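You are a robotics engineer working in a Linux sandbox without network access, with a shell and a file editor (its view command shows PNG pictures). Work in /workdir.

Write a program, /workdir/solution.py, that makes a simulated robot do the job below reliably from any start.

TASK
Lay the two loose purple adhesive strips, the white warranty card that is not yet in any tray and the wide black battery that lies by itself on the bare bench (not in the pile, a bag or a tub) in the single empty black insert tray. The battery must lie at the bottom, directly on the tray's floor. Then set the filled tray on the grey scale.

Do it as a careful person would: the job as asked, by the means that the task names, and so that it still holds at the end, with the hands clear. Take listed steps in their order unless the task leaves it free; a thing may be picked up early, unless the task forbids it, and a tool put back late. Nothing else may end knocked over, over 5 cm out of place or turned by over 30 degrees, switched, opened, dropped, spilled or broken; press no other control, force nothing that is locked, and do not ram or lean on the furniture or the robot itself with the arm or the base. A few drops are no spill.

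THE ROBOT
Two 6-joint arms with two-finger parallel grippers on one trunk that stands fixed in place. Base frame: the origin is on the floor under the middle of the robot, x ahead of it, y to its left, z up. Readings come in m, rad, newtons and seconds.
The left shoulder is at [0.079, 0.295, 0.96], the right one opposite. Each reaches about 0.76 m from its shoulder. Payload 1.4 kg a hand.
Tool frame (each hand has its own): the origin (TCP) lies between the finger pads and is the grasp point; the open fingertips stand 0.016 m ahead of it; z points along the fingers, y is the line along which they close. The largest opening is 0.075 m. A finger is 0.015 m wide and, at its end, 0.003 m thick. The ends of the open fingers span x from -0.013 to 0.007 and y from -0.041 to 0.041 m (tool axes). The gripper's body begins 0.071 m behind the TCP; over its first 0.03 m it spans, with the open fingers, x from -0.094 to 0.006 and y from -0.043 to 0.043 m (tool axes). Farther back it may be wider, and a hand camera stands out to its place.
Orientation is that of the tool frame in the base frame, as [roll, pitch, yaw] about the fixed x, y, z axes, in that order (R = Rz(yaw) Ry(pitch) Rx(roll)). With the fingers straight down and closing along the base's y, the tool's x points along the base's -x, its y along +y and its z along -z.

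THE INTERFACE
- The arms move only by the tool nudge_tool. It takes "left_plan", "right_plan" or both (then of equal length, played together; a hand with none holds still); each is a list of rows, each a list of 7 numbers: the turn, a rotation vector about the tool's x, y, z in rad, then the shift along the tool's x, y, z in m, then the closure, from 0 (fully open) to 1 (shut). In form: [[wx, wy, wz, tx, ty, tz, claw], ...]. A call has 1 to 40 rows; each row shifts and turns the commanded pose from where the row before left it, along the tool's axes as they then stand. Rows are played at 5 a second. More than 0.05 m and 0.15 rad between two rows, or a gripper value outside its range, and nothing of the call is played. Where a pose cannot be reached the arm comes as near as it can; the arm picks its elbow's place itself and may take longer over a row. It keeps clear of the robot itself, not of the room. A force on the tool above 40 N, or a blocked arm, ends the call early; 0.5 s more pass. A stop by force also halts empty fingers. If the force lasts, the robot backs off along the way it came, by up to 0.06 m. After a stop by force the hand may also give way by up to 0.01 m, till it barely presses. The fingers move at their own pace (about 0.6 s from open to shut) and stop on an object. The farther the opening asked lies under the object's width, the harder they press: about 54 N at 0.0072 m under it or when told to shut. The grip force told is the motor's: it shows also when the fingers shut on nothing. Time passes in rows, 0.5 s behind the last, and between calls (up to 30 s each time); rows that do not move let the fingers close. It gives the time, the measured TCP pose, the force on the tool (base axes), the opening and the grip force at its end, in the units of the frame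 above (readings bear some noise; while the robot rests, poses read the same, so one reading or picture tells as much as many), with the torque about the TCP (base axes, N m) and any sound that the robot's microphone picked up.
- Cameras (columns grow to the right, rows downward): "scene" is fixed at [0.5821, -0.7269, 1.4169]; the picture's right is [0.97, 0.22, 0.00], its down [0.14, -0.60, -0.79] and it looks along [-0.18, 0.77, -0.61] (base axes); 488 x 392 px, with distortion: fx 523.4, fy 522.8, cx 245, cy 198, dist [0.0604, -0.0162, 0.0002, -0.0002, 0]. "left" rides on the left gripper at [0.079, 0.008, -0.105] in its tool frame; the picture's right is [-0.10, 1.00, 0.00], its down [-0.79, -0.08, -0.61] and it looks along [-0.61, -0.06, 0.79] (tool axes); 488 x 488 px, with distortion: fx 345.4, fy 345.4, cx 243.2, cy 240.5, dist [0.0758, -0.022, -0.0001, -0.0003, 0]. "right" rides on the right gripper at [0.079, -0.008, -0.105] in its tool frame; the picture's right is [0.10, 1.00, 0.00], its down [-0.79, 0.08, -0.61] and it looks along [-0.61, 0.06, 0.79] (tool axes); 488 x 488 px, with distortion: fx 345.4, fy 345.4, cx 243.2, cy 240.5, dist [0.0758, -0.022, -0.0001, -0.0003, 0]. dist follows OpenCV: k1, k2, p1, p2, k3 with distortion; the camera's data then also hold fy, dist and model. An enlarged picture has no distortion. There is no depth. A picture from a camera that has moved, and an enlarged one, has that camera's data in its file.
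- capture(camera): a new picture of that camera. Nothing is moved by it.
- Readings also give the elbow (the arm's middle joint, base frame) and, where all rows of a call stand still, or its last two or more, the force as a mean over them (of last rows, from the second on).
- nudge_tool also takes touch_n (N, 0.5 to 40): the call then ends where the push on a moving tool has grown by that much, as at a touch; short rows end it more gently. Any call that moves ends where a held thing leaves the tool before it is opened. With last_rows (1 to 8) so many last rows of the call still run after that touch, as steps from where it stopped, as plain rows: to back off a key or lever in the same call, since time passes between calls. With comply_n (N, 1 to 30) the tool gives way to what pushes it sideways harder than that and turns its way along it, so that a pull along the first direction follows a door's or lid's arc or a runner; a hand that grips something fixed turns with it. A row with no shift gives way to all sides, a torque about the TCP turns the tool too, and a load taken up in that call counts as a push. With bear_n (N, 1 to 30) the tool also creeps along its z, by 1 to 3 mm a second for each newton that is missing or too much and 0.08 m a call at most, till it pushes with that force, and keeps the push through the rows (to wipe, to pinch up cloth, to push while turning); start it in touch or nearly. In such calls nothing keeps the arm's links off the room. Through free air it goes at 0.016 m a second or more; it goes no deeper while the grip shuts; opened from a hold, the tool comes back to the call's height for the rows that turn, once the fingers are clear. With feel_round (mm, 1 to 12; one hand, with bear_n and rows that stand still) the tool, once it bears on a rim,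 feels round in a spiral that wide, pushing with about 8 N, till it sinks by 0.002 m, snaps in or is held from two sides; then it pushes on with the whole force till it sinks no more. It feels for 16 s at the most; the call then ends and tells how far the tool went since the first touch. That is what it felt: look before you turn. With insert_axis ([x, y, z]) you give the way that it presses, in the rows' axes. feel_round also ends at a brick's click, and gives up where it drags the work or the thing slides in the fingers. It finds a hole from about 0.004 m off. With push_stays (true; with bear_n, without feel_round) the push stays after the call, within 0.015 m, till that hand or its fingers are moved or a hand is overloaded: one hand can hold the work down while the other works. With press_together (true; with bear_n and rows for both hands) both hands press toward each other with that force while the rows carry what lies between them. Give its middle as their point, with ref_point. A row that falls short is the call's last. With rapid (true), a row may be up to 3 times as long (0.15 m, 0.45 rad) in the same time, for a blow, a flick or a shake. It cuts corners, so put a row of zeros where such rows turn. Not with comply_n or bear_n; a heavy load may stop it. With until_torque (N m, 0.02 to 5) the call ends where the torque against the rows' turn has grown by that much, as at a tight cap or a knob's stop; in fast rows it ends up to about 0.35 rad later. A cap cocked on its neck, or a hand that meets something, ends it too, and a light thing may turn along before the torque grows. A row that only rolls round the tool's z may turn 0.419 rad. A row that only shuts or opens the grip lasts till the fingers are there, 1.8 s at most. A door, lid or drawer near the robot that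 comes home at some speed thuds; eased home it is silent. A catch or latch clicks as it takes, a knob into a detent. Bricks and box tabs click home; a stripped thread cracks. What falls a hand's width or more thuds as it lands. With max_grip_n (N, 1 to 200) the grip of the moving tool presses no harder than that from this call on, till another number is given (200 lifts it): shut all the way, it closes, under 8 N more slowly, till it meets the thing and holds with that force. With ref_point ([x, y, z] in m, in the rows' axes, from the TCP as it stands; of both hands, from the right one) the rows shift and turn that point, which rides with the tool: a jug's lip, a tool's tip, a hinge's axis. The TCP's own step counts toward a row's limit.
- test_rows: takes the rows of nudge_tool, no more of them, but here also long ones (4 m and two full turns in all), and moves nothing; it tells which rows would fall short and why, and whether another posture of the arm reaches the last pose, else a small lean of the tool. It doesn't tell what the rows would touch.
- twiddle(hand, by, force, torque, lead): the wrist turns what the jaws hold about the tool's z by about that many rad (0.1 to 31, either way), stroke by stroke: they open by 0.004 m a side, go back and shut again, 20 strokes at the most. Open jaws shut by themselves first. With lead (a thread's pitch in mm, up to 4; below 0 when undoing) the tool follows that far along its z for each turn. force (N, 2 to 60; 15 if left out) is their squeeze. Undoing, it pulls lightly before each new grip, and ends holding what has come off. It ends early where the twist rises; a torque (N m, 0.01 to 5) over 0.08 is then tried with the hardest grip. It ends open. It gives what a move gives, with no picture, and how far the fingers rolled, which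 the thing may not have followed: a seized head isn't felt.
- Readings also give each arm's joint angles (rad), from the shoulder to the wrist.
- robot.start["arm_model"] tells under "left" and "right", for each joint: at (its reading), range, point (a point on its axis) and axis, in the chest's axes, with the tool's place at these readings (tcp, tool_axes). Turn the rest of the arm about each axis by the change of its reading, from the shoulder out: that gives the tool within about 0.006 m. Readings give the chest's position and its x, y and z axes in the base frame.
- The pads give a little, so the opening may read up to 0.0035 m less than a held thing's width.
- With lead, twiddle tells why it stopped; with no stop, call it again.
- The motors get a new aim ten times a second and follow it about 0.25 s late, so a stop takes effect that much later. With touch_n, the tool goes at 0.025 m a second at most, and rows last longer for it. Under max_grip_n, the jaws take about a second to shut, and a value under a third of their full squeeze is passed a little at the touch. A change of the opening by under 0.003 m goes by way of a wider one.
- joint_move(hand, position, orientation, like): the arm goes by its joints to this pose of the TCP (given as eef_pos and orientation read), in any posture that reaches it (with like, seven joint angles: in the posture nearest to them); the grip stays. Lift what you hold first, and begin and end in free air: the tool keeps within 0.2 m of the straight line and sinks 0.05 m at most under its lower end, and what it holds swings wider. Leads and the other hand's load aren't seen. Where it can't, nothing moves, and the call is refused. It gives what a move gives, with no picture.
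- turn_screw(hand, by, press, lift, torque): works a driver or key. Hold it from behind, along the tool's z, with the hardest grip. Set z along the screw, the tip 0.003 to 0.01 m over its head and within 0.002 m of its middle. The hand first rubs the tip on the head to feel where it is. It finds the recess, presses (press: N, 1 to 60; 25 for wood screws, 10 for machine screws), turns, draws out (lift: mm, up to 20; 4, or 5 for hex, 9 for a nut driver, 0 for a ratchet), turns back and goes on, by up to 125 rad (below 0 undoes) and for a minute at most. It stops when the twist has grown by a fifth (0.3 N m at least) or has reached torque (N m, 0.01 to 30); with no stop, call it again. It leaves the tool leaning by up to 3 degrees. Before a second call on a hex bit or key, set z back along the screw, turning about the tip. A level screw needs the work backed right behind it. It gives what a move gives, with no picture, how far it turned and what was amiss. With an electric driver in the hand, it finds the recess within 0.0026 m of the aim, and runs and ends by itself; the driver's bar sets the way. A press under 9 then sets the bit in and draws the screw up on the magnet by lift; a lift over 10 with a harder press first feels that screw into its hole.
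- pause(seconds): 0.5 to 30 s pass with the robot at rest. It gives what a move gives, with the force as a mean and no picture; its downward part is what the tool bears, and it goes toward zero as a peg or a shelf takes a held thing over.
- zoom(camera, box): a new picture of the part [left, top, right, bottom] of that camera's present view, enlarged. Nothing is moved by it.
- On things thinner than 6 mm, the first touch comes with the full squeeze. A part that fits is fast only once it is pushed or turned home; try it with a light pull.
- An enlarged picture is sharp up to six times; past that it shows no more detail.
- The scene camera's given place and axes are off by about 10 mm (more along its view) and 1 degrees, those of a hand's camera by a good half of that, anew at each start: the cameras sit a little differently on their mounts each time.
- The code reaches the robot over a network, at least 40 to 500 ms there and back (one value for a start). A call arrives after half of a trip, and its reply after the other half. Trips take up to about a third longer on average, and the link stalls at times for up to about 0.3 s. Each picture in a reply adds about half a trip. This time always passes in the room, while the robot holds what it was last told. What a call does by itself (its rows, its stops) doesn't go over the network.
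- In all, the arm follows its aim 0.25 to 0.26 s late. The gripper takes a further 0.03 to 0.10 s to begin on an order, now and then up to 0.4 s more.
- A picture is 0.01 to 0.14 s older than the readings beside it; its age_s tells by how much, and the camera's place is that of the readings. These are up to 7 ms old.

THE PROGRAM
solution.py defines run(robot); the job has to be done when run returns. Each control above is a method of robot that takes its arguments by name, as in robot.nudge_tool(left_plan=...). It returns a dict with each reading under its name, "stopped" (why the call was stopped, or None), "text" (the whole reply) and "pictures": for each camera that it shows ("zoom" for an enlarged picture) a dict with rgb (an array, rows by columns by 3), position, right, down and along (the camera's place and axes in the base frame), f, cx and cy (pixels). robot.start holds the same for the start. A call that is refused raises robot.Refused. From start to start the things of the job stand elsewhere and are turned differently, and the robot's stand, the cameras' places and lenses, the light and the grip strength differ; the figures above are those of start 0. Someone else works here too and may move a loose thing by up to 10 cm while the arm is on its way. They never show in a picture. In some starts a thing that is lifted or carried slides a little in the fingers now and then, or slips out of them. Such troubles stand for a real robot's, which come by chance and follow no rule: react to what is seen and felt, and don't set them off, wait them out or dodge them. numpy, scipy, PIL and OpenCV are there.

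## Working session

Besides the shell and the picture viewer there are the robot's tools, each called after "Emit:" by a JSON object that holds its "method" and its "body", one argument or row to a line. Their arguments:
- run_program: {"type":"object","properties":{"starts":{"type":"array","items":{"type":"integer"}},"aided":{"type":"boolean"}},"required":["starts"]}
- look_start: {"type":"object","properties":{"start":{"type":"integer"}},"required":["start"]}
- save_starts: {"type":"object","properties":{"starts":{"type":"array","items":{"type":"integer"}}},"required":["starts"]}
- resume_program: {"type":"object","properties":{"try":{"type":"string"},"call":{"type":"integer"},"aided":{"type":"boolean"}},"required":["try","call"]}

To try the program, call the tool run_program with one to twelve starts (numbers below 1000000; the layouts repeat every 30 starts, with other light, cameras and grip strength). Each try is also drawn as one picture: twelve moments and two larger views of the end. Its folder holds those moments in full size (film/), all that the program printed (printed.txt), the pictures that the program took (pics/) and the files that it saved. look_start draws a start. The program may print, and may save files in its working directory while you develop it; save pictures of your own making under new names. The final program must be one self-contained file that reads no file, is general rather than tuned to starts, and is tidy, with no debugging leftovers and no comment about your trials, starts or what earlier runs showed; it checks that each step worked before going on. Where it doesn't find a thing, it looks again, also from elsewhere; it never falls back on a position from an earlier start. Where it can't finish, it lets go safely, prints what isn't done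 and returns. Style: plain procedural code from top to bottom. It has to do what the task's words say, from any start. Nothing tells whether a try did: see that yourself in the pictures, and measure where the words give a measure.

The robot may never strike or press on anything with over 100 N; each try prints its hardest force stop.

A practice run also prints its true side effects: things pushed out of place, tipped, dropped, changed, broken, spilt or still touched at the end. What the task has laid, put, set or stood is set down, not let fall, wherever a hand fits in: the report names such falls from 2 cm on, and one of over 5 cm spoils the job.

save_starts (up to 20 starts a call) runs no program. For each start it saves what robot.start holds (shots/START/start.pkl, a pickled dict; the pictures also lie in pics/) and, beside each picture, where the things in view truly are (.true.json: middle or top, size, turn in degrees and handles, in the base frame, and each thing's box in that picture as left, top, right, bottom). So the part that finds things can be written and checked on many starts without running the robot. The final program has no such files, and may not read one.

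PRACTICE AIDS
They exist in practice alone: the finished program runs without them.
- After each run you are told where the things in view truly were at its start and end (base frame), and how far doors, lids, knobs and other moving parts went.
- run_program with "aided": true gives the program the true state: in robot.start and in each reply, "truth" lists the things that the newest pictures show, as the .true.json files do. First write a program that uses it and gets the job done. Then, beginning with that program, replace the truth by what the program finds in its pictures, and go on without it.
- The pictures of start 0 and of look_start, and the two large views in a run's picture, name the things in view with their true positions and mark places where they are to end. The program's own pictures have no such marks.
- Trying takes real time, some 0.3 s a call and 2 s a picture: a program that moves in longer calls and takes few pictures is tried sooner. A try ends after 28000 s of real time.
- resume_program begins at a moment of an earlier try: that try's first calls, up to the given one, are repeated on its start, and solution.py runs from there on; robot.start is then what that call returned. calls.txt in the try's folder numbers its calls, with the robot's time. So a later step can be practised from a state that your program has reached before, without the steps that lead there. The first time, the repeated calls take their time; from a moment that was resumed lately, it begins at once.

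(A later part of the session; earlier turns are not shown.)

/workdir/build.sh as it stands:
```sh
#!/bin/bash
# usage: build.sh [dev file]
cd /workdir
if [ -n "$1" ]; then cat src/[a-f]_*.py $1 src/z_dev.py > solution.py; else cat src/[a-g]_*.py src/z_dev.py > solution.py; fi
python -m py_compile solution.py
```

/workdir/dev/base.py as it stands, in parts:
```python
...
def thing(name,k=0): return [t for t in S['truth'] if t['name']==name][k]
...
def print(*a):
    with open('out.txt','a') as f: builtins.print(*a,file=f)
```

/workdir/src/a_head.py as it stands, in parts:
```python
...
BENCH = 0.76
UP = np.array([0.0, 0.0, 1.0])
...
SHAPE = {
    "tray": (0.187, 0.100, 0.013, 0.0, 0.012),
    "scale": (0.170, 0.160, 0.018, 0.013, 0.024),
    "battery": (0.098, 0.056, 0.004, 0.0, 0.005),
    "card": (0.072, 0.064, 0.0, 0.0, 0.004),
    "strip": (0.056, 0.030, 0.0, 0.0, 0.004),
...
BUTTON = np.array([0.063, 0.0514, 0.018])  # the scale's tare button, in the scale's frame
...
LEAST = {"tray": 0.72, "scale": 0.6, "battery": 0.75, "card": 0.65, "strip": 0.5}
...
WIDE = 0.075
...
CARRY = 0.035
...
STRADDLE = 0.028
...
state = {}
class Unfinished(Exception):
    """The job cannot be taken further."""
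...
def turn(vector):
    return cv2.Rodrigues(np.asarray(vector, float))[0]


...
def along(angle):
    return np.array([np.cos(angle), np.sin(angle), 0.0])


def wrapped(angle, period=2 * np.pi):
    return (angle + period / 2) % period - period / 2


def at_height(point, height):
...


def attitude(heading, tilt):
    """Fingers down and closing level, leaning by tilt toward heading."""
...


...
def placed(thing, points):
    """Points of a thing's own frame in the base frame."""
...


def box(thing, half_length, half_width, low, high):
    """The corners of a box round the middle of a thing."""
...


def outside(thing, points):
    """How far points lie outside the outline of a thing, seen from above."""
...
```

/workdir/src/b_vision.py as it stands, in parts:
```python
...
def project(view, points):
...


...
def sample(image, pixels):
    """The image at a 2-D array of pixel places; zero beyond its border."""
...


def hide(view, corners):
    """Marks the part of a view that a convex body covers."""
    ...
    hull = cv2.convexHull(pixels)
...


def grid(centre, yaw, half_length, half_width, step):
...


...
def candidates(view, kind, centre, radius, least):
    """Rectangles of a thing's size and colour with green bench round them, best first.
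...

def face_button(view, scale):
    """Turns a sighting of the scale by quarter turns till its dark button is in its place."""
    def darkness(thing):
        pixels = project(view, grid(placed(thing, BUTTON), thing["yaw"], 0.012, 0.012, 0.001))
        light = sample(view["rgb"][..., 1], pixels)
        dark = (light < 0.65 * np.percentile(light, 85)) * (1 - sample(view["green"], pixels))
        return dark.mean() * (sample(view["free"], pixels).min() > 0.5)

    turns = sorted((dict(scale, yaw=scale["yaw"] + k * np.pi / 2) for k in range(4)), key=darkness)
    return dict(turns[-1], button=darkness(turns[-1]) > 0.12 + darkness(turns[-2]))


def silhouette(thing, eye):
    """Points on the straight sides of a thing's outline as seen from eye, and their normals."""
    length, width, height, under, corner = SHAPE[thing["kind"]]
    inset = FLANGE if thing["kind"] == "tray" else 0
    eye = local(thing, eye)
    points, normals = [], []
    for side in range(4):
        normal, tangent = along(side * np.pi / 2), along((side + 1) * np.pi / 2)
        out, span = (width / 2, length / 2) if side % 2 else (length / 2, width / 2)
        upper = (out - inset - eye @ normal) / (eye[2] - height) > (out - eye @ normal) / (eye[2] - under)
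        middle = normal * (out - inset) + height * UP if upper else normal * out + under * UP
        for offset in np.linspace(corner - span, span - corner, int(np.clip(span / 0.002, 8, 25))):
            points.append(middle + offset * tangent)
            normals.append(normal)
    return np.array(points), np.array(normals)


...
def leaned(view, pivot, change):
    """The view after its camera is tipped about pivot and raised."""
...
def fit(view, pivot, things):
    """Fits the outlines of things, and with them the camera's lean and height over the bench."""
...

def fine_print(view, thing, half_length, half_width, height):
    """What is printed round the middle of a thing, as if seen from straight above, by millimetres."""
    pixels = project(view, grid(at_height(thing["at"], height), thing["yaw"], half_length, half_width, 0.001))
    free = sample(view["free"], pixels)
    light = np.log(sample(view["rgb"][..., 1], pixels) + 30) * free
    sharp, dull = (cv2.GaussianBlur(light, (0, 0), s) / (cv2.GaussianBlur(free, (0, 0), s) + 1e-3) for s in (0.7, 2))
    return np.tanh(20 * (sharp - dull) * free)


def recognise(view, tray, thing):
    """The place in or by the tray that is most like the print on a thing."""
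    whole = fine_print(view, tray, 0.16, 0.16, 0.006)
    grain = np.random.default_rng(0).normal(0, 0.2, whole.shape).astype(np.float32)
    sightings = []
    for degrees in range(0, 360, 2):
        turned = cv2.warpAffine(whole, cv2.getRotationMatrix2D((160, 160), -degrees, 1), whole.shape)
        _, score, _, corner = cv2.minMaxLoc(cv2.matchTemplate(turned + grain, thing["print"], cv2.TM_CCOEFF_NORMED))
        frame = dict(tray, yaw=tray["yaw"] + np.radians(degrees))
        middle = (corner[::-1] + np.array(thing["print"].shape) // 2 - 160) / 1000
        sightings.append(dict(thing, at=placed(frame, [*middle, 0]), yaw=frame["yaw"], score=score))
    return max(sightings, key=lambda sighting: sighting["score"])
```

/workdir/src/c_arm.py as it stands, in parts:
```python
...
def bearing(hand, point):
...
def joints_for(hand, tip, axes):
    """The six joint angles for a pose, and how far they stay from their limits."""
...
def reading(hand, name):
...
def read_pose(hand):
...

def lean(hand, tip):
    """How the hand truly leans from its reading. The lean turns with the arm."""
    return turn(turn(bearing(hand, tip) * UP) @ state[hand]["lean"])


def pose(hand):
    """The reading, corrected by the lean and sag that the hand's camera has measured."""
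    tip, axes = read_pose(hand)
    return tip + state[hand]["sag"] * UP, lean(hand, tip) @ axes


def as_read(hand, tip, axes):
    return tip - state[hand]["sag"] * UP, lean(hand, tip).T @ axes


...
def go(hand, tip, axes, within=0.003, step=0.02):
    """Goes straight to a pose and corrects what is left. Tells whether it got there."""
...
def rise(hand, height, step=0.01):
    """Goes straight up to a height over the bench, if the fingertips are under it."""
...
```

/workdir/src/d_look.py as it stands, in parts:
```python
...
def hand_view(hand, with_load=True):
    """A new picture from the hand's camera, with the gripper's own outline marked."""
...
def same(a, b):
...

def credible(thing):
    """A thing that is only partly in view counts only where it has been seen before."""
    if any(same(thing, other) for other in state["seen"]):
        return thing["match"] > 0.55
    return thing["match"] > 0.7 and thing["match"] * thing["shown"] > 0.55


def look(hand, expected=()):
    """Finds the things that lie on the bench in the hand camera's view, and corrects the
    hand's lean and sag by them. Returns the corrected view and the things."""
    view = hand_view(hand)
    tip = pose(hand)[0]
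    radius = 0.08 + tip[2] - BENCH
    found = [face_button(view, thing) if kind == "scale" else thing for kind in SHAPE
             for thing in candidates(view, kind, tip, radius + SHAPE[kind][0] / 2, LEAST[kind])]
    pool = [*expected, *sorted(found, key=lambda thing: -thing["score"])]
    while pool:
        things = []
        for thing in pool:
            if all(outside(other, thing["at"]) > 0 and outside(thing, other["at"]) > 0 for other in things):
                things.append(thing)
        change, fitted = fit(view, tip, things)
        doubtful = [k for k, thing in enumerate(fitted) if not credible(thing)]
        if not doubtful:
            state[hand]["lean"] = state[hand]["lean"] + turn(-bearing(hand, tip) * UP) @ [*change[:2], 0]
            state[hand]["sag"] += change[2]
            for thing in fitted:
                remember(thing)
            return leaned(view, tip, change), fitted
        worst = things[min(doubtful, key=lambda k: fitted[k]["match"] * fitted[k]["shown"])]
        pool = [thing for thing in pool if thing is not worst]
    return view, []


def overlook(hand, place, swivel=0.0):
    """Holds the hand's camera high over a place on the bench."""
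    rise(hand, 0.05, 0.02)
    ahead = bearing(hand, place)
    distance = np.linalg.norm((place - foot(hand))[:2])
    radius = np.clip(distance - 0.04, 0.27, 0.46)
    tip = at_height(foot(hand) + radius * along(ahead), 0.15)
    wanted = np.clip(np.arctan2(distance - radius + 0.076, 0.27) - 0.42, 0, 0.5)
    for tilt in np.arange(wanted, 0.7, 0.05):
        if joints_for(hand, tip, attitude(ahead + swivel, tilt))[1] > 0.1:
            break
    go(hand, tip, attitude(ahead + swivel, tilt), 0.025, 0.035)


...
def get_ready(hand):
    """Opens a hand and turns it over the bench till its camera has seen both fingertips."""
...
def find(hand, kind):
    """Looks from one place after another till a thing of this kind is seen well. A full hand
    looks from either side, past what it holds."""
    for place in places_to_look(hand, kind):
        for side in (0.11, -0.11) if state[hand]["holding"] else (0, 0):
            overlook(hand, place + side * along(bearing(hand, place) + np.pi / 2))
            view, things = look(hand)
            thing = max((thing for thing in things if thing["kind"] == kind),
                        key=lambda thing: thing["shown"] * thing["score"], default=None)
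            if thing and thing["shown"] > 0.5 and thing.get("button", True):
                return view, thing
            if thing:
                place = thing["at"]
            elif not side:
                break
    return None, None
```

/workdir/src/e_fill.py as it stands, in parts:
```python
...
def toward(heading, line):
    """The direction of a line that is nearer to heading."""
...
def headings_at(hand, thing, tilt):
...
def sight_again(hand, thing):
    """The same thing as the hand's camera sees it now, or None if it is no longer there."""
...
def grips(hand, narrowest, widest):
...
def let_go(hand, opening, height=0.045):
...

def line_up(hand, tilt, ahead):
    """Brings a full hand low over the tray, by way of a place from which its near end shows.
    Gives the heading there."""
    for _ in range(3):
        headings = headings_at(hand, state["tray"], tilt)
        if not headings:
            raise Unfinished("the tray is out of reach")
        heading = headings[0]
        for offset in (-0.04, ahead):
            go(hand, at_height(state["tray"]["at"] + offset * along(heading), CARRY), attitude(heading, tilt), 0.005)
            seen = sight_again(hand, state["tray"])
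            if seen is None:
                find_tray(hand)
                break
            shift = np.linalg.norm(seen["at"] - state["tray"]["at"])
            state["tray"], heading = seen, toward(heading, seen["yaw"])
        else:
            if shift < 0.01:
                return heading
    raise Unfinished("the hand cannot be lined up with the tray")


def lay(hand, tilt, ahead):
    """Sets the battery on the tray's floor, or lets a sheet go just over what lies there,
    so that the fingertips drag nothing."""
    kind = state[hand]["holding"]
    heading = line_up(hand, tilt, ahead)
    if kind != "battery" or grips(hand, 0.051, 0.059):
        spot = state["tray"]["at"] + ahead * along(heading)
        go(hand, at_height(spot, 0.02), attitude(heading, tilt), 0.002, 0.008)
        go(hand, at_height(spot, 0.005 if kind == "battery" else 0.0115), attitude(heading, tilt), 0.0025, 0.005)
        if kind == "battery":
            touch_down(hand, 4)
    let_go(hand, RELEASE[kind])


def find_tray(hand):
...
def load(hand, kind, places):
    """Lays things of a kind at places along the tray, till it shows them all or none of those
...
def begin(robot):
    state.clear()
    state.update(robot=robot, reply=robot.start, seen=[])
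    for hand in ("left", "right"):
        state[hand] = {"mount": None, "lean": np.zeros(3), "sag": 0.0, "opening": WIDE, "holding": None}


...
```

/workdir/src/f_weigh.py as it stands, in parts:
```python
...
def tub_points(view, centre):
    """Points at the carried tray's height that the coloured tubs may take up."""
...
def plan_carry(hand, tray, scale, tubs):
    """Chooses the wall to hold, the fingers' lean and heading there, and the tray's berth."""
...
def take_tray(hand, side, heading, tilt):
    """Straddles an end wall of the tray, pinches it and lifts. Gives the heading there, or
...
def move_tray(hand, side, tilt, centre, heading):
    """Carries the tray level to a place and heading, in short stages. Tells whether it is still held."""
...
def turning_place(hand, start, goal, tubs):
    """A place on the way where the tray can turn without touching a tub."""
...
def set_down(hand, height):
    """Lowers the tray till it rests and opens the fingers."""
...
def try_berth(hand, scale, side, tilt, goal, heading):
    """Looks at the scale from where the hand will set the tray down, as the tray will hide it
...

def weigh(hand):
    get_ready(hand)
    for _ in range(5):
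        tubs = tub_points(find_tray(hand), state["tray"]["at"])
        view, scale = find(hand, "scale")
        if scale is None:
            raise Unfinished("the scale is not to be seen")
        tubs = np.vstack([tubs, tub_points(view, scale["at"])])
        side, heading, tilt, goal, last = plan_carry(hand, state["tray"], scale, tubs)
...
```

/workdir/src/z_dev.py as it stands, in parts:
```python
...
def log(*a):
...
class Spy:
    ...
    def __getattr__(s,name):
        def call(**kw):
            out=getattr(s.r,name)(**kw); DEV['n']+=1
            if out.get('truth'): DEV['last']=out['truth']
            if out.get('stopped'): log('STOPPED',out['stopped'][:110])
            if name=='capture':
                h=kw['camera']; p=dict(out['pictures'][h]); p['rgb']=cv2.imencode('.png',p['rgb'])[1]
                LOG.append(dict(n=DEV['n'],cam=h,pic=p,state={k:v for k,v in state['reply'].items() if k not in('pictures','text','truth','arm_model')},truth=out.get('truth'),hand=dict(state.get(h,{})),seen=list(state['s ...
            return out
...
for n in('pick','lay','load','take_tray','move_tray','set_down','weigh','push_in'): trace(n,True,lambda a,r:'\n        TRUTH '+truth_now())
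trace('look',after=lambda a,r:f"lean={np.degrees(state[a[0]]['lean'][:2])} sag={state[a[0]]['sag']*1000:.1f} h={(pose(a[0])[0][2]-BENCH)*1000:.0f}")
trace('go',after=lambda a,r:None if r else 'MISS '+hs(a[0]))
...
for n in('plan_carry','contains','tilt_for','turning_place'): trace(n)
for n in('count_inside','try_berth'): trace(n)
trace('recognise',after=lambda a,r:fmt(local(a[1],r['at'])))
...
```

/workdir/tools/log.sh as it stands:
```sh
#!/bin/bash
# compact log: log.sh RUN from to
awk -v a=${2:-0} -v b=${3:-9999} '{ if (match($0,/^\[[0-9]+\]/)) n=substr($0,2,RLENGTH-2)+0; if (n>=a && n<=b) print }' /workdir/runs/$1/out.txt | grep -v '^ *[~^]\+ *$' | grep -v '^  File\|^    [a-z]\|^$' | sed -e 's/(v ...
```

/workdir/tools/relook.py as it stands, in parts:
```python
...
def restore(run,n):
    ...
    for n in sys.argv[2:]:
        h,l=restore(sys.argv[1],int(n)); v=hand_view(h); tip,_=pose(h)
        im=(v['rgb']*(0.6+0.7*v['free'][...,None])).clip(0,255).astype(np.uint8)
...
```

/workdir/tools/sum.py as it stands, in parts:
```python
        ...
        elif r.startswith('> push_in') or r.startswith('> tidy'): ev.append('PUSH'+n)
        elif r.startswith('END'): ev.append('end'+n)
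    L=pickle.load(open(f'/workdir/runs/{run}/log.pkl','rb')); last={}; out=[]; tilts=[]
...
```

```bash
cd /workdir && tools/log.sh 026_start7 0 130 170 | grep -v "^ TRUTH" | cut -c1-150 | head -70
```

```text
[6] < learn_mount None None
[11] < learn_mount None ([.073,.006,-.117] R)
[11] > find (left tray)
[13] < look (<card .459,.183 y46 s0.96 m1.00 v0.6> <tray .328,.106 y131 s0.96 m0.92 v0.7> <battery .438,-.039 y130 s0.92 m0.98 v0.7> <strip .537,.094 
[13] < find = <tray .328,.106 y131 s0.96 m0.92 v0.7>) 
[13] > load (left battery (0))
[13] > find (left battery)
[15] < look (<battery .448,-.031 y131 s0.98 m0.99 v1.0> <strip .549,.102 y44 s0.97 m1.00 v0.5> <scale .560,-.205 y367 s0.81 m1.00 v0.8>)) lean=[0.2 0.
[15] < find = <battery .448,-.031 y131 s0.98 m0.99 v1.0>) 
[15] < tilt_for .279 
[15] > pick (left <battery .448,-.031 y131 s0.98 m0.99 v1.0> .279 6)
[18] < look (<battery .453,-.028 y131 s0.98 m0.82 v1.0> <scale .564,-.202 y7 s0.65 m1.00 v0.7>)) lean=[-0.2 0.2] sag=1.6 h=35
[23] < look (<battery .452,-.028 y131 s0.98 m0.92 v1.0>)) lean=[-0.5 -1.3] sag=1.3 h=13
[25] < press_evenly None tip=[.452,-.027,.003] Fz=5.8 w=.0751
[29] < grips True tip=[.454,-.029,.038] Fz=-0.9 w=.0551
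[29] < pick = True 
[29] > lay (left .279 0)
[30] STOPPED stopped in row 9 (left hand): the held thing left the tool; the commanded pose is now the measured one
[32] < look (<tray .324,.111 y130 s0.96 m0.58 v0.7>)) lean=[ 4.1 11.3] sag=-5.0 h=26
[34] < look (<tray .328,.114 y131 s0.96 m1.00 v0.3>)) lean=[1.4 1. ] sag=-1.1 h=39
[34] < grips False tip=[.325,.110,.039] Fz=-1.3 w=.0454
[36] < lay = None 
[36] > find (left tray)
[39] < look (<card .459,.180 y46 s1.06 m1.00 v0.9> <tray .328,.104 y131 s1.03 m0.93 v0.8> <battery .424,-.026 y131 s0.83 m0.83 v1.0>)) lean=[-0.6 -1. 
[39] < find = <tray .328,.104 y131 s1.03 m0.93 v0.8>) 
[39] < recognise () = <battery .316,.159 y311 s0.34 m0.99 v1.0> [.050,-.027,.000]
[39] < count_inside 0 
[39] > find (left battery)
[41] < look (<strip .549,.102 y44 s1.00 m1.00 v0.6> <battery .432,-.016 y131 s0.97 m0.96 v1.0> <scale .560,-.206 y367 s0.84 m1.00 v0.7>)) lean=[0.3 0.
[41] < find = <battery .432,-.016 y131 s0.97 m0.96 v1.0>) 
[41] < tilt_for .175 
[41] > pick (left <battery .432,-.016 y131 s0.97 m0.96 v1.0> .175 6)
[44] < look (<battery .436,-.013 y131 s0.97 m0.91 v1.0>)) lean=[ 0.3 -2. ] sag=2.2 h=36
[47] < look (<battery .435,-.012 y131 s0.97 m0.95 v1.0>)) lean=[ 0.5 -1.5] sag=2.3 h=13
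[52] < press_evenly None tip=[.435,-.013,.003] Fz=5.9 w=.0742
[56] < grips True tip=[.437,-.012,.035] Fz=-3.2 w=.0548
[56] < pick = True 
[56] > lay (left .175 0)
[59] < look (<tray .326,.107 y131 s1.03 m0.97 v0.7>)) lean=[0.2 0. ] sag=1.3 h=34
[61] < look (<tray .328,.108 y130 s1.03 m1.00 v0.3> <card .462,.182 y45 s0.88 m0.92 v0.2>)) lean=[0. 0.2] sag=0.9 h=38
[61] < grips True tip=[.326,.107,.038] Fz=-0.6 w=.0548
[66] < touch_down None tip=[.329,.109,.005] Fz=4.4 w=.0548
[69] < lay = None 
[69] > find (left tray)
[72] < look (<tray .325,.109 y131 s1.06 m0.91 v0.8> <card .458,.184 y46 s1.05 m1.00 v0.9>)) lean=[0.1 0.4] sag=3.9 h=153
[72] < find = <tray .325,.109 y131 s1.06 m0.91 v0.8>) 
[72] < recognise () = <battery .323,.110 y131 s0.72 m0.96 v1.0> [.002,.001,.000]
[72] < count_inside 1 
[72] < load = None 
[72] > load (left card (0))
[72] > find (left card)
[74] < look (<card .458,.194 y46 s1.06 m1.00 v1.0> <tray .324,.122 y129 s0.99 m0.83 v0.3> <strip .533,.107 y45 s0.96 m0.97 v0.8> <strip .500,.138 y35 
[74] < find = <card .458,.194 y46 s1.06 m1.00 v1.0>) 
[74] < tilt_for .140 
[74] > pick (left <card .458,.194 y46 s1.06 m1.00 v1.0> .140 6)
[77] < look (<card .453,.200 y46 s1.06 m1.00 v1.0> <strip .495,.144 y35 s1.02 m0.95 v1.0> <strip .528,.113 y45 s1.00 m1.00 v0.6>)) lean=[ 0.6 -0.7] sa
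[80] < look (<card .451,.199 y46 s1.06 m1.00 v1.0> <strip .493,.143 y34 s1.04 m0.95 v1.0> <strip .527,.112 y46 s0.92 m0.83 v0.2>)) lean=[ 0.6 -0.7] sa
[93] < press_evenly None tip=[.449,.201,.000] Fz=6.0 w=.0747
[98] < left_behind False tip=[.452,.198,.036] Fz=-2.0 w=.0462
[98] < pick = True 
[98] > lay (left .140 0)
[101] < look (<tray .325,.106 y130 s1.06 m0.93 v0.7>)) lean=[ 0.6 -0.2] sag=1.7 h=37
[103] < look ()) lean=[ 0.6 -0.2] sag=1.7 h=38
[103] > find (left tray)
[107] < look (<tray .323,.114 y130 s1.01 m0.91 v0.6>)) lean=[ 0.7 -0.9] sag=1.9 h=152
[107] < find = <tray .323,.114 y130 s1.01 m0.91 v0.6>) 
[110] < look (<tray .325,.107 y130 s1.01 m0.96 v0.7>)) lean=[ 0.7 -0.1] sag=2.0 h=36
[112] < look (<tray .340,.094 y130 s1.01 m1.00 v0.2>)) lean=[1.2 0.5] sag=1.4 h=33
[115] < look (<tray .335,.102 y131 s1.01 m1.00 v0.2>)) lean=[1.5 0.3] sag=1.5 h=36
[118] < look ()) lean=[1.5 0.3] sag=1.5 h=35
```

```bash
cd /workdir && sed -i 's/h,l=restore(sys.argv\[1\],int(n)); v=hand_view(h)/h,l=restore(*((n.split(":")[0],int(n.split(":")[1])) if ":" in n else (sys.argv[1],int(n)))); v=hand_view(h)/' tools/relook.py && python tools/relook.py 026_start4 215 217 225 026_start8:155 026_start8:169 026_start7:112 | grep -v "strip\|card\|batt"
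```

```text
215 tray [ 0.646 -0.171] 144 0.66 fit [-0.712 -0.393] 23.6 0.73 0.93 
215 tray [ 0.598 -0.231] 140 0.53 fit [-5.123 -1.353] 18.2 0.64 0.89 
215 scale [ 0.613 -0.201] 318 0.81 fit [-9.928 -0.11 ] -1.5 0.83 0.89 False
217 tray [ 0.633 -0.203] 148 0.66 fit [ 1.724 -0.908] 20.5 0.6 0.93 
217 scale [ 0.609 -0.227] 410 0.92 fit [8.342 2.12 ] 4.4 1.0 0.88 False
225 tray [ 0.58  -0.194] 132 0.61 fit [-4.325 -6.004] 46.6 0.7 1.0 
225 scale [ 0.547 -0.215] 40 0.79 fit [ 0.316 -4.156] 21.7 1.0 0.84 False
026_start8:155 tray [ 0.648 -0.248] 172 0.69 fit [-2.159 -2.103] 10.9 0.71 1.0 
026_start8:155 tray [ 0.633 -0.323] 160 0.54 fit [ 2.737 -3.395] 3.9 0.69 0.88 
026_start8:155 tray [ 0.621 -0.461] 148 0.53 fit [ 0.502 -0.947] 0.8 0.52 0.48 
026_start8:155 scale [ 0.633 -0.281] 438 0.96 fit [4.395 4.807] 15.2 1.0 0.93 False
026_start8:169 tray [ 0.639 -0.232] 168 0.68 fit [-3.057 -3.278] 10.9 0.72 1.0 
026_start8:169 tray [ 0.63  -0.307] 164 0.58 fit [ 0.422 -4.527] 5.4 0.67 0.82 
026_start8:169 scale [ 0.624 -0.271] 346 0.99 fit [-1.035 -5.822] -21.8 0.81 0.93 False
026_start7:112 tray [0.326 0.108] 128 1.0 fit [0.575 0.198] -0.6 1.0 0.26 
```

View /workdir/view/m.png

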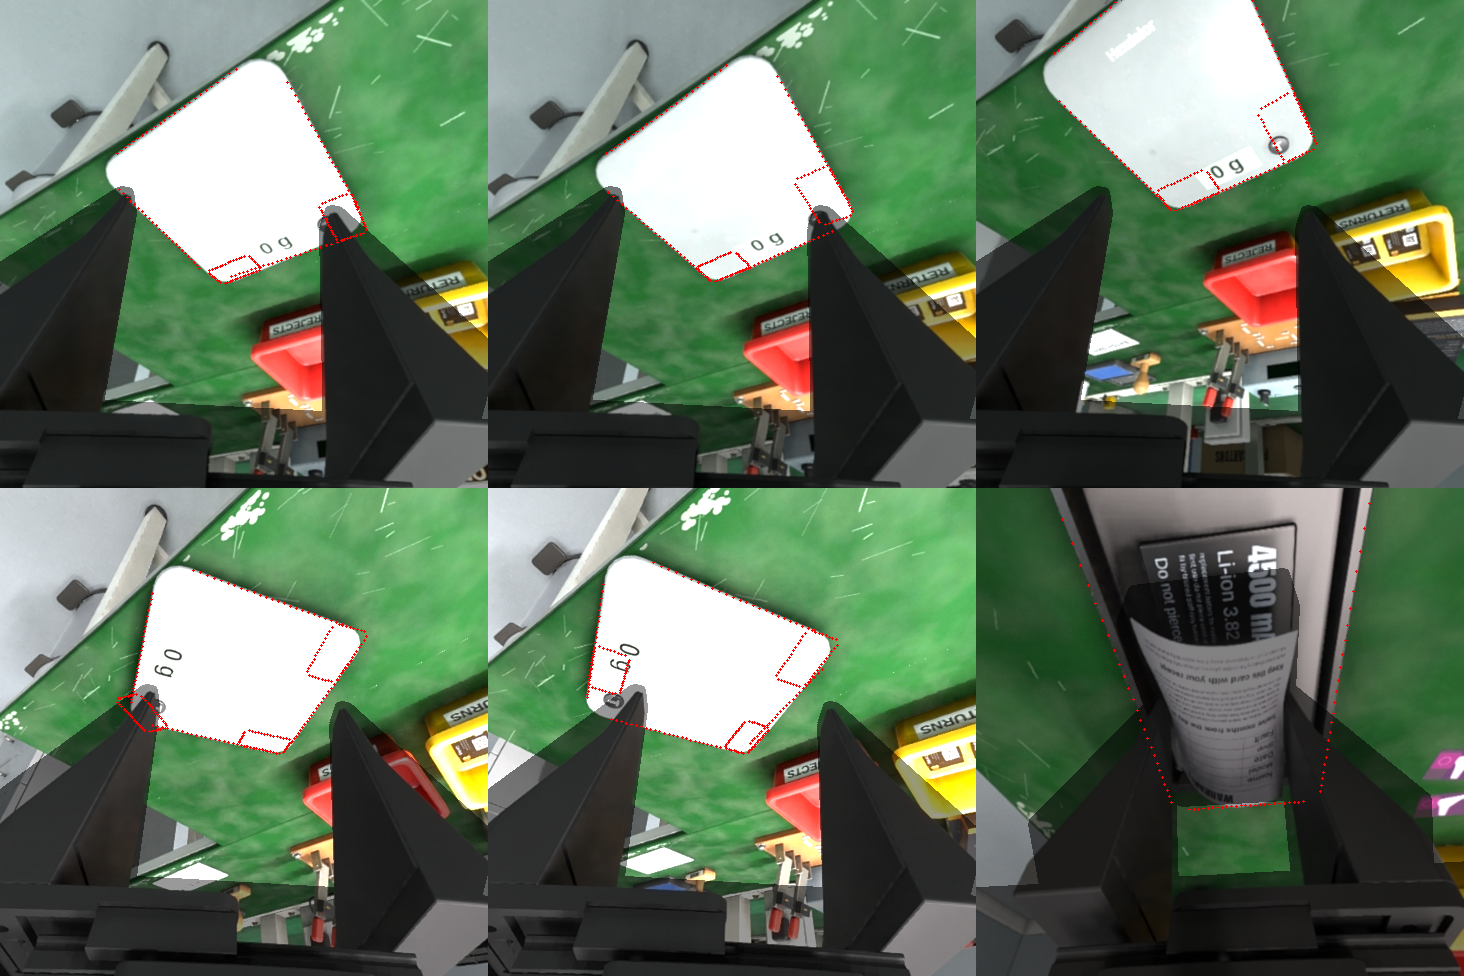

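```bash
cd /workdir && python - <<'EOF'
def sub(path, old, new):
    s=open(path).read(); assert s.count(old)==1,(path,old,s.count(old)); open(path,'w').write(s.replace(old,new))
H,V,A,D,E,F,Z=['src/'+n+'.py' for n in 'a_head b_vision c_arm d_look e_fill f_weigh z_dev'.split()]
s=open(V).read()
a=s.index('def face_button'); b=s.index('def silhouette')
s=s[:a]+s[b:]
a=s.index('def fine_print')
s=s[:a]+'''def face_front(view, pivot, scale):
    """Turns a sighting of the scale by quarter turns till its dark digits and button are in front."""
    change, (fitted,) = fit(view, pivot, [scale])

    def darkness(quarters):
        turned = dict(fitted, yaw=fitted["yaw"] + quarters * np.pi / 2)
        front = grid(placed(turned, [0.059, 0.02, BUTTON[2]]), turned["yaw"], 0.014, 0.042, 0.001)
        pixels = project(leaned(view, pivot, change), front)
        light = sample(view["rgb"][..., 1], pixels)
        free = sample(view["free"], pixels) > 0.99
        return ((light < 0.7 * np.percentile(light, 75)) * free * (1 - sample(view["green"], pixels))).mean()

    second, best = sorted((darkness(quarters), quarters) for quarters in range(4))[-2:]
    return dict(scale, yaw=scale["yaw"] + best[1] * np.pi / 2, faced=best[0] > 0.02 + 1.5 * second[0], dbg=(best[0],second[0]))


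'''+s[a:]
open(V,'w').write(s)
sub(D,'face_button(view, thing)','face_front(view, tip, thing)')
sub(D,'thing.get("button", True)','thing.get("faced", True)')
EOF
./build.sh; cat > tools/scl.py <<'EOF'
import pickle,sys,re,time,os
exec(open('/workdir/tools/relook.py').read().split("if __name__")[0])
for run in sys.argv[1:]:
    run=os.path.basename(run); L=pickle.load(open(f'/workdir/runs/{run}/log.pkl','rb')); out=[]
    for l in L:
        ts=[t for t in l['truth'] or [] if t['name']=='check scale']
        if l['cam']!='right' or not ts or l['hand']['mount'] is None or l['hand']['holding']: continue
        tr=[t for t in l['truth'] if t['name']=='insert tray' and t['centre'][1]<0]
        if tr: continue
        h,l=restore(run,l['n']); v=hand_view(h); tip=pose(h)[0]
        for c in candidates(v,'scale',tip,0.17+tip[2]-BENCH,LEAST['scale'])[:1]:
            c=face_front(v,tip,c); ch,(f,)=fit(v,tip,[c])
            if f['shown']<0.5: continue
            e=np.degrees(wrapped(f['yaw']+np.pi/2-np.radians(ts[0]['yaw'])))
            out.append(f"{l['n']}:{'' if c['faced'] else '?'}{e:.0f} d{c['dbg'][0]*100:.0f}/{c['dbg'][1]*100:.0f} m{f['match']*100:.0f} s{(state[h]['sag']+ch[2])*1000:.0f}")
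    print(run,' | '.join(out))
EOF
python tools/scl.py runs/025_start{1,2,3,4,12} runs/026_start{4,8,9,11,27}; python - <<'EOF'
import pickle
L=pickle.load(open('/workdir/runs/026_start4/log.pkl','rb'))
for l in L:
    if l['n'] in (211,217,223,225,246): print(l['n'],l['state']['right_joint angles'],l['state']['right_eef_pos'],l['pic']['age_s'] if 'age_s' in l['pic'] else '')
EOF
```

```text
025_start1 179:1 d18/0 m100 s3
025_start2 185:-1 d24/0 m98 s4
025_start3 177:-1 d21/0 m100 s3
025_start4 193:1 d19/0 m100 s4
025_start12 225:1 d19/0 m99 s3
026_start4 215:1 d9/0 m100 s-1 | 217:1 d8/0 m100 s-1 | 219:1 d12/0 m100 s1 | 221:1 d14/0 m100 s0 | 225:1 d19/0 m100 s26 | 244:1 d3/0 m100 s1 | 246:1 d11/0 m100 s-1
026_start8 148:0 d17/0 m100 s3 | 150:-0 d17/0 m100 s1 | 153:0 d15/0 m100 s2 | 155:-0 d11/0 m100 s2 | 161:0 d11/0 m100 s3 | 167:0 d8/0 m100 s3 | 169:0 d11/0 m100 s3 | 171:-0 d8/0 m100 s1 | 173:?0 d1/0 m100 s2 | 175:-0 d9/0 m100 s3
026_start9 173:-3 d12/0 m100 s2 | 175:?-93 d0/0 m100 s7
026_start11 177:0 d18/0 m97 s3
026_start27 185:1 d20/0 m100 s4
211 [0.848, 0.902, 0.0, 0.686, 1.421, 1.571, 0.005] [0.3652, 0.0461, 0.935] 0.022
217 [0.148, 0.991, 0.0, 0.567, 1.529, 1.567, -0.007] [0.509, -0.2324, 0.9255] 0.018
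223 [0.574, 0.494, 0.0, 1.491, 0.759, 1.569, -0.007] [0.4349, -0.0575, 0.9104] 0.034
225 [0.211, 1.03, 0.0, 0.461, 1.564, 1.59, 0.01] [0.513, -0.2053, 0.9327] 0.037
246 [0.091, 1.045, 0.0, 0.529, 1.527, 1.435, -0.031] [0.5153, -0.2369, 0.9109] 0.04
```

```bash
cd /workdir && python - <<'EOF'
import pickle,glob,numpy as np
from scipy.spatial.transform import Rotation as R
np.set_printoptions(precision=3,suppress=True)
for run in sorted(glob.glob('runs/02[56]_*')):
  L=pickle.load(open(run+'/log.pkl','rb')); out=[]
  for l in L:
    h=l['cam']
    if h=='scene': continue
    A=R.from_euler('xyz',l['state'][h+'_orientation']).as_matrix(); p=l['pic']
    e=A.T@(np.array(p['position'])-l['state'][h+'_eef_pos'])-[0.079,0.008 if h=='left' else -0.008,-0.105]
    if np.linalg.norm(e)>0.0025: out.append((l['n'],round(np.linalg.norm(e)*1000,1)))
    if 'start4' in run and '026' in run and l['n'] in(217,225): print(l['n'],l['state'][h+'_orientation'],np.array(p['along']),np.array(p['position']))
  print(run,out)
EOF
sed -n 222,226p runs/026_start4/calls.txt; python - <<'EOF'
import pickle
d=pickle.load(open('/workdir/shots/4/start.pkl','rb'))
for j in d['arm_model']['right']['joints'] if 'joints' in d['arm_model']['right'] else d['arm_model']['right'].items(): print(j)
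EOF
```

```text
runs/025_start1 [(138, np.float64(2.6))]
runs/025_start12 [(4, np.float64(5.0)), (6, np.float64(4.7)), (8, np.float64(5.1)), (10, np.float64(5.4)), (13, np.float64(4.9)), (17, np.float64(5.0)), (21, np.float64(4.7)), (27, np.float64(5.4)), (42, np.float64(5.1)), (44, np.float64(5.0)), (55, np.float64(5.2)), (57, np.float64(5.2)), (59, np.float64(5.2)), (62, np.float64(5.1)), (64, np.float64(5.2)), (66, np.float64(5.0)), (68, np.float64(5.0)), (70, np.float64(5.1)), (72, np.float64(5.1)), (74, np.float64(4.7)), (76, np.float64(4.9)), (79, np.float64(5.0)), (85, np.float64(4.7)), (96, np.float64(5.1)), (99, np.float64(5.0)), (101, np.float64(4.9)), (113, np.float64(5.2)), (115, np.float64(5.2)), (118, np.float64(5.2)), (120, np.float64(5.2)), (122, np.float64(5.0)), (124, np.float64(5.2)), (126, np.float64(5.0)), (128, np.float64(4.8)), (130, np.float64(4.8)), (132, np.float64(3.9)), (135, np.float64(5.2)), (139, np.float64(5.1)), (153, np.float64(5.0)), (155, np.float64(5.2)), (157, np.float64(5.1)), (166, np.float64(4.7)), (168, np.float64(5.0)), (171, np.float64(4.9)), (173, np.float64(4.8)), (183, np.float64(5.4)), (185, np.float64(5.3)), (188, np.float64(4.9)), (200, np.float64(5.0))]
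runs/025_start2 []
runs/025_start27 []
runs/025_start3 []
runs/025_start4 []
runs/026_start11 []
runs/026_start27 []
217 [3.14, 0.054, -2.986] [ 0.635  0.162 -0.756] [ 0.426 -0.253  1.026]
225 [-3.123, 0.087, -2.941] [ 0.658  0.181 -0.731] [ 0.428 -0.228  1.03 ]
runs/026_start4 [(223, np.float64(2.5))]
runs/026_start7 [(18, np.float64(2.6)), (74, np.float64(2.6))]
runs/026_start8 []
runs/026_start9 []
222 345.4 s nudge_tool
223 345.6 s capture
224 349.0 s nudge_tool
225 349.1 s capture
226 350.4 s capture
('at', [0.72292, 0.20403, 0.0, 1.49679, 1.45456, 1.56451, 0.71942])
('range', [[-2.58309, 3.01942], [-1.53589, 2.05949], [0.0, 0.0], [0.03491, 3.05433], [-1.53589, 1.53589], [0.03491, 3.10669], [-2.05949, 2.05949]])
('point', [[0.06, -0.3, -0.0409], [0.075, -0.2867, 0.0], [0.075, -0.2867, 0.0], [0.1151, -0.2514, 0.2585], [0.3031, -0.0855, 0.2863], [0.332, -0.0601, 0.2117], [0.3018, -0.0863, 0.177]])
('axis', [[0.0, 0.0, 1.0], [-0.6616, 0.7499, 0.0], [0.0, 0.0, 0.0], [-0.6616, 0.7499, 0.0], [-0.6616, 0.7499, 0.0], [-0.7498, -0.6615, 0.0137], [-0.0144, -0.0043, -0.9999]])
('slides', [False, False, False, False, False, False, False])
('tcp', [0.2559, -0.0871, 0.0466])
('tool_axes', [[-0.9999, -0.0034, 0.0145], [-0.0035, 1.0, -0.0042], [-0.0144, -0.0043, -0.9999]])
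```

```bash
cd /workdir && python - <<'EOF'
def sub(path, old, new):
    s=open(path).read(); assert s.count(old)==1,(path,old,s.count(old)); open(path,'w').write(s.replace(old,new))
H,V,A,D,E,F,Z=['src/'+n+'.py' for n in 'a_head b_vision c_arm d_look e_fill f_weigh z_dev'.split()]
sub(V,", dbg=(best[0],second[0]))",")")
sub(V,'''def recognise(view, tray, thing):
    """The place in or by the tray that is most like the print on a thing."""
    whole = fine_print(view, tray, 0.16, 0.16, 0.006)''','''def recognise(view, tray, thing, height=0.006):
    """The place in or by the tray that is most like the print on a thing."""
    whole = fine_print(view, tray, 0.16, 0.16, height)''')
sub(D,'''def credible(thing):
    """A thing that is only partly in view counts only where it has been seen before."""
    if any(same(thing, other) for other in state["seen"]):
        return thing["match"] > 0.55
    return thing["match"] > 0.7 and thing["match"] * thing["shown"] > 0.55
''','''def credible(thing, change):
    """An outline must match the better, the more the hand has to lean for it. A thing that is
    only partly in view counts only where it has been seen before."""
    if thing["match"] < np.clip(0.45 + 3 * np.linalg.norm(change[:2]), 0.55, 0.88):
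        return False
    known = any(same(thing, other) for other in state["seen"])
    return known or thing["match"] > 0.7 and thing["match"] * thing["shown"] > 0.55
''')
sub(D,'if not credible(thing)]','if not credible(thing, change)]')
sub(D,'''            state[hand]["lean"] = state[hand]["lean"] + turn(-bearing(hand, tip) * UP) @ [*change[:2], 0]
            state[hand]["sag"] += change[2]
''','''            state[hand]["error"] = state[hand]["error"] + turn(-bearing(hand, tip) * UP) @ change
            state[hand]["errors"].append(state[hand]["error"])
''')
sub(D,'''def look(hand, expected=()):
    """Finds the things that lie on the bench in the hand camera's view, and corrects the
    hand's lean and sag by them. Returns the corrected view and the things."""
    view = hand_view(hand)
''','''def look(hand, expected=(), hidden=None):
    """Finds the things that lie on the bench in the hand camera's view, and measures the
    hand's error by them. Returns the corrected view and the things."""
    view = hand_view(hand)
    if hidden is not None:
        hide(view, hidden)
''')
sub(D,'''    rise(hand, 0.05, 0.02)
''','''    rise(hand, 0.05, 0.02)
    state[hand]["error"] = np.median(state[hand]["errors"], axis=0)
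''')
sub(D,'if joints_for(hand, tip, attitude(ahead + swivel, tilt))[1] > 0.1:','if joints_for(hand, *as_read(hand, tip, attitude(ahead + swivel, tilt)))[1] > 0.2:')
sub(A,'''def lean(hand, tip):
    """How the hand truly leans from its reading. The lean turns with the arm."""
    return turn(turn(bearing(hand, tip) * UP) @ state[hand]["lean"])


def pose(hand):
    """The reading, corrected by the lean and sag that the hand's camera has measured."""
    tip, axes = read_pose(hand)
    return tip + state[hand]["sag"] * UP, lean(hand, tip) @ axes


def as_read(hand, tip, axes):
    return tip - state[hand]["sag"] * UP, lean(hand, tip).T @ axes
''','''def error(hand, tip):
    """How much higher the hand truly is than it reads, and how it leans, as its camera has
    last measured. The lean is kept in axes that turn with the arm."""
    *lean, height = turn(bearing(hand, tip) * UP) @ state[hand]["error"]
    return height * UP, turn([*lean, 0])


def pose(hand):
    tip, axes = read_pose(hand)
    shift, lean = error(hand, tip)
    return tip + shift, lean @ axes


def as_read(hand, tip, axes):
    shift, lean = error(hand, tip)
    return tip - shift, lean.T @ axes
''')
sub(E,'''{"mount": None, "lean": np.zeros(3), "sag": 0.0, "opening": WIDE, "holding": None}''','''{"mount": None, "error": np.zeros(3), "errors": [np.zeros(3)], "opening": WIDE, "holding": None}''')
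s=open(E).read()
a=s.index('def line_up'); b=s.index('def lay')
s=s[:a]+'''def line_up(hand, tilt, ahead):
    """Brings a full hand low over the tray, by way of a place from which its near end shows.
    Gives the spot under it and the heading there."""
    for _ in range(5):
        headings = headings_at(hand, state["tray"], tilt)
        if not headings:
            raise Unfinished("the tray is out of reach")
        last, heading = state["tray"], headings[0]
        go(hand, at_height(last["at"] - 0.04 * along(heading), CARRY), attitude(heading, tilt), 0.005)
        state["tray"] = sight_again(hand, last) or last
        if state["tray"] is last:
            find_tray(hand)
        elif np.linalg.norm(state["tray"]["at"] - last["at"]) < 0.015:
            break
    else:
        raise Unfinished("the hand cannot be lined up with the tray")
    heading = toward(heading, state["tray"]["yaw"])
    spot = state["tray"]["at"] + ahead * along(heading)
    go(hand, at_height(spot, CARRY), attitude(heading, tilt), 0.005)
    seen = sight_again(hand, state["tray"]) or state["tray"]
    across = along(heading + np.pi / 2)
    return spot + across * np.clip((seen["at"] - spot) @ across, -0.008, 0.008), heading


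'''+s[b:]
s=s.replace('''    heading = line_up(hand, tilt, ahead)
    if kind != "battery" or grips(hand, 0.051, 0.059):
        spot = state["tray"]["at"] + ahead * along(heading)
''','''    spot, heading = line_up(hand, tilt, ahead)
    if kind != "battery" or grips(hand, 0.051, 0.059):
''')
open(E,'w').write(s)
s=open(F).read()
a=s.index('def weigh')
s=s[:a]+'''def stands_on(hand, scale, filled):
    """Whether the tray's contents show over the middle of the scale."""
    overlook(hand, scale["at"])
    view, things = look(hand, [scale], box(state["tray"], 0.1, 0.057, 0.018, 0.031))
    scale = next((thing for thing in things if thing["kind"] == "scale"), None)
    if scale is None:
        return False
    seen = recognise(dict(view, free=np.ones_like(view["free"])), scale, filled, 0.025)
    return seen["score"] > 0.35 and outside(scale, seen["at"]) < -0.025


def weigh(hand):
    get_ready(hand)
    for _ in range(5):
        tubs = tub_points(find_tray(hand), state["tray"]["at"])
        view, scale = find(hand, "scale")
        if scale is None:
            raise Unfinished("the scale is not to be seen")
        tubs = np.vstack([tubs, tub_points(view, scale["at"])])
        side, heading, tilt, goal, last = plan_carry(hand, state["tray"], scale, tubs)
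        goal, scale = try_berth(hand, scale, side, tilt, goal, last)
        if goal is None:
            continue
        error_at_berth = state[hand]["error"]
        view = find_tray(hand)
        filled = dict(state["tray"], print=fine_print(view, state["tray"], 0.06, 0.036, 0.007))
        heading = take_tray(hand, side, heading, tilt)
        if heading is not None:
            via = turning_place(hand, state["tray"]["at"], goal, tubs)
            if move_tray(hand, side, tilt, via, heading) and move_tray(hand, side, tilt, via, last):
                hand_view(hand)
                state[hand]["error"] = error_at_berth
                if move_tray(hand, side, tilt, via, last) and hand_view(hand) and move_tray(hand, side, tilt, goal, last):
                    hand_view(hand)
                    set_down(hand, SHAPE["scale"][2])
                    if stands_on(hand, scale, filled):
                        return
        let_go(hand, STRADDLE)
    raise Unfinished("the tray does not stay in the hand")


'''
open(F,'w').write(s)
sub(Z,"lean={np.degrees(state[a[0]]['lean'][:2])} sag={state[a[0]]['sag']*1000:.1f}","lean={np.degrees(state[a[0]]['error'][:2])} sag={state[a[0]]['error'][2]*1000:.1f}")
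sub(Z,"('count_inside','try_berth')","('count_inside','try_berth','stands_on')")
sub(Z,"hand=dict(state.get(h,{}))","hand={k:(list(v) if k=='errors' else v) for k,v in state.get(h,{}).items()}")
sub('tools/sum.py',"        elif r.startswith('END')","        elif r.startswith('< stands_on'): ev.append('on'+r.split('= ')[1][0])\n        elif r.startswith('END')")
EOF
./build.sh
```

```text
(no output)
```

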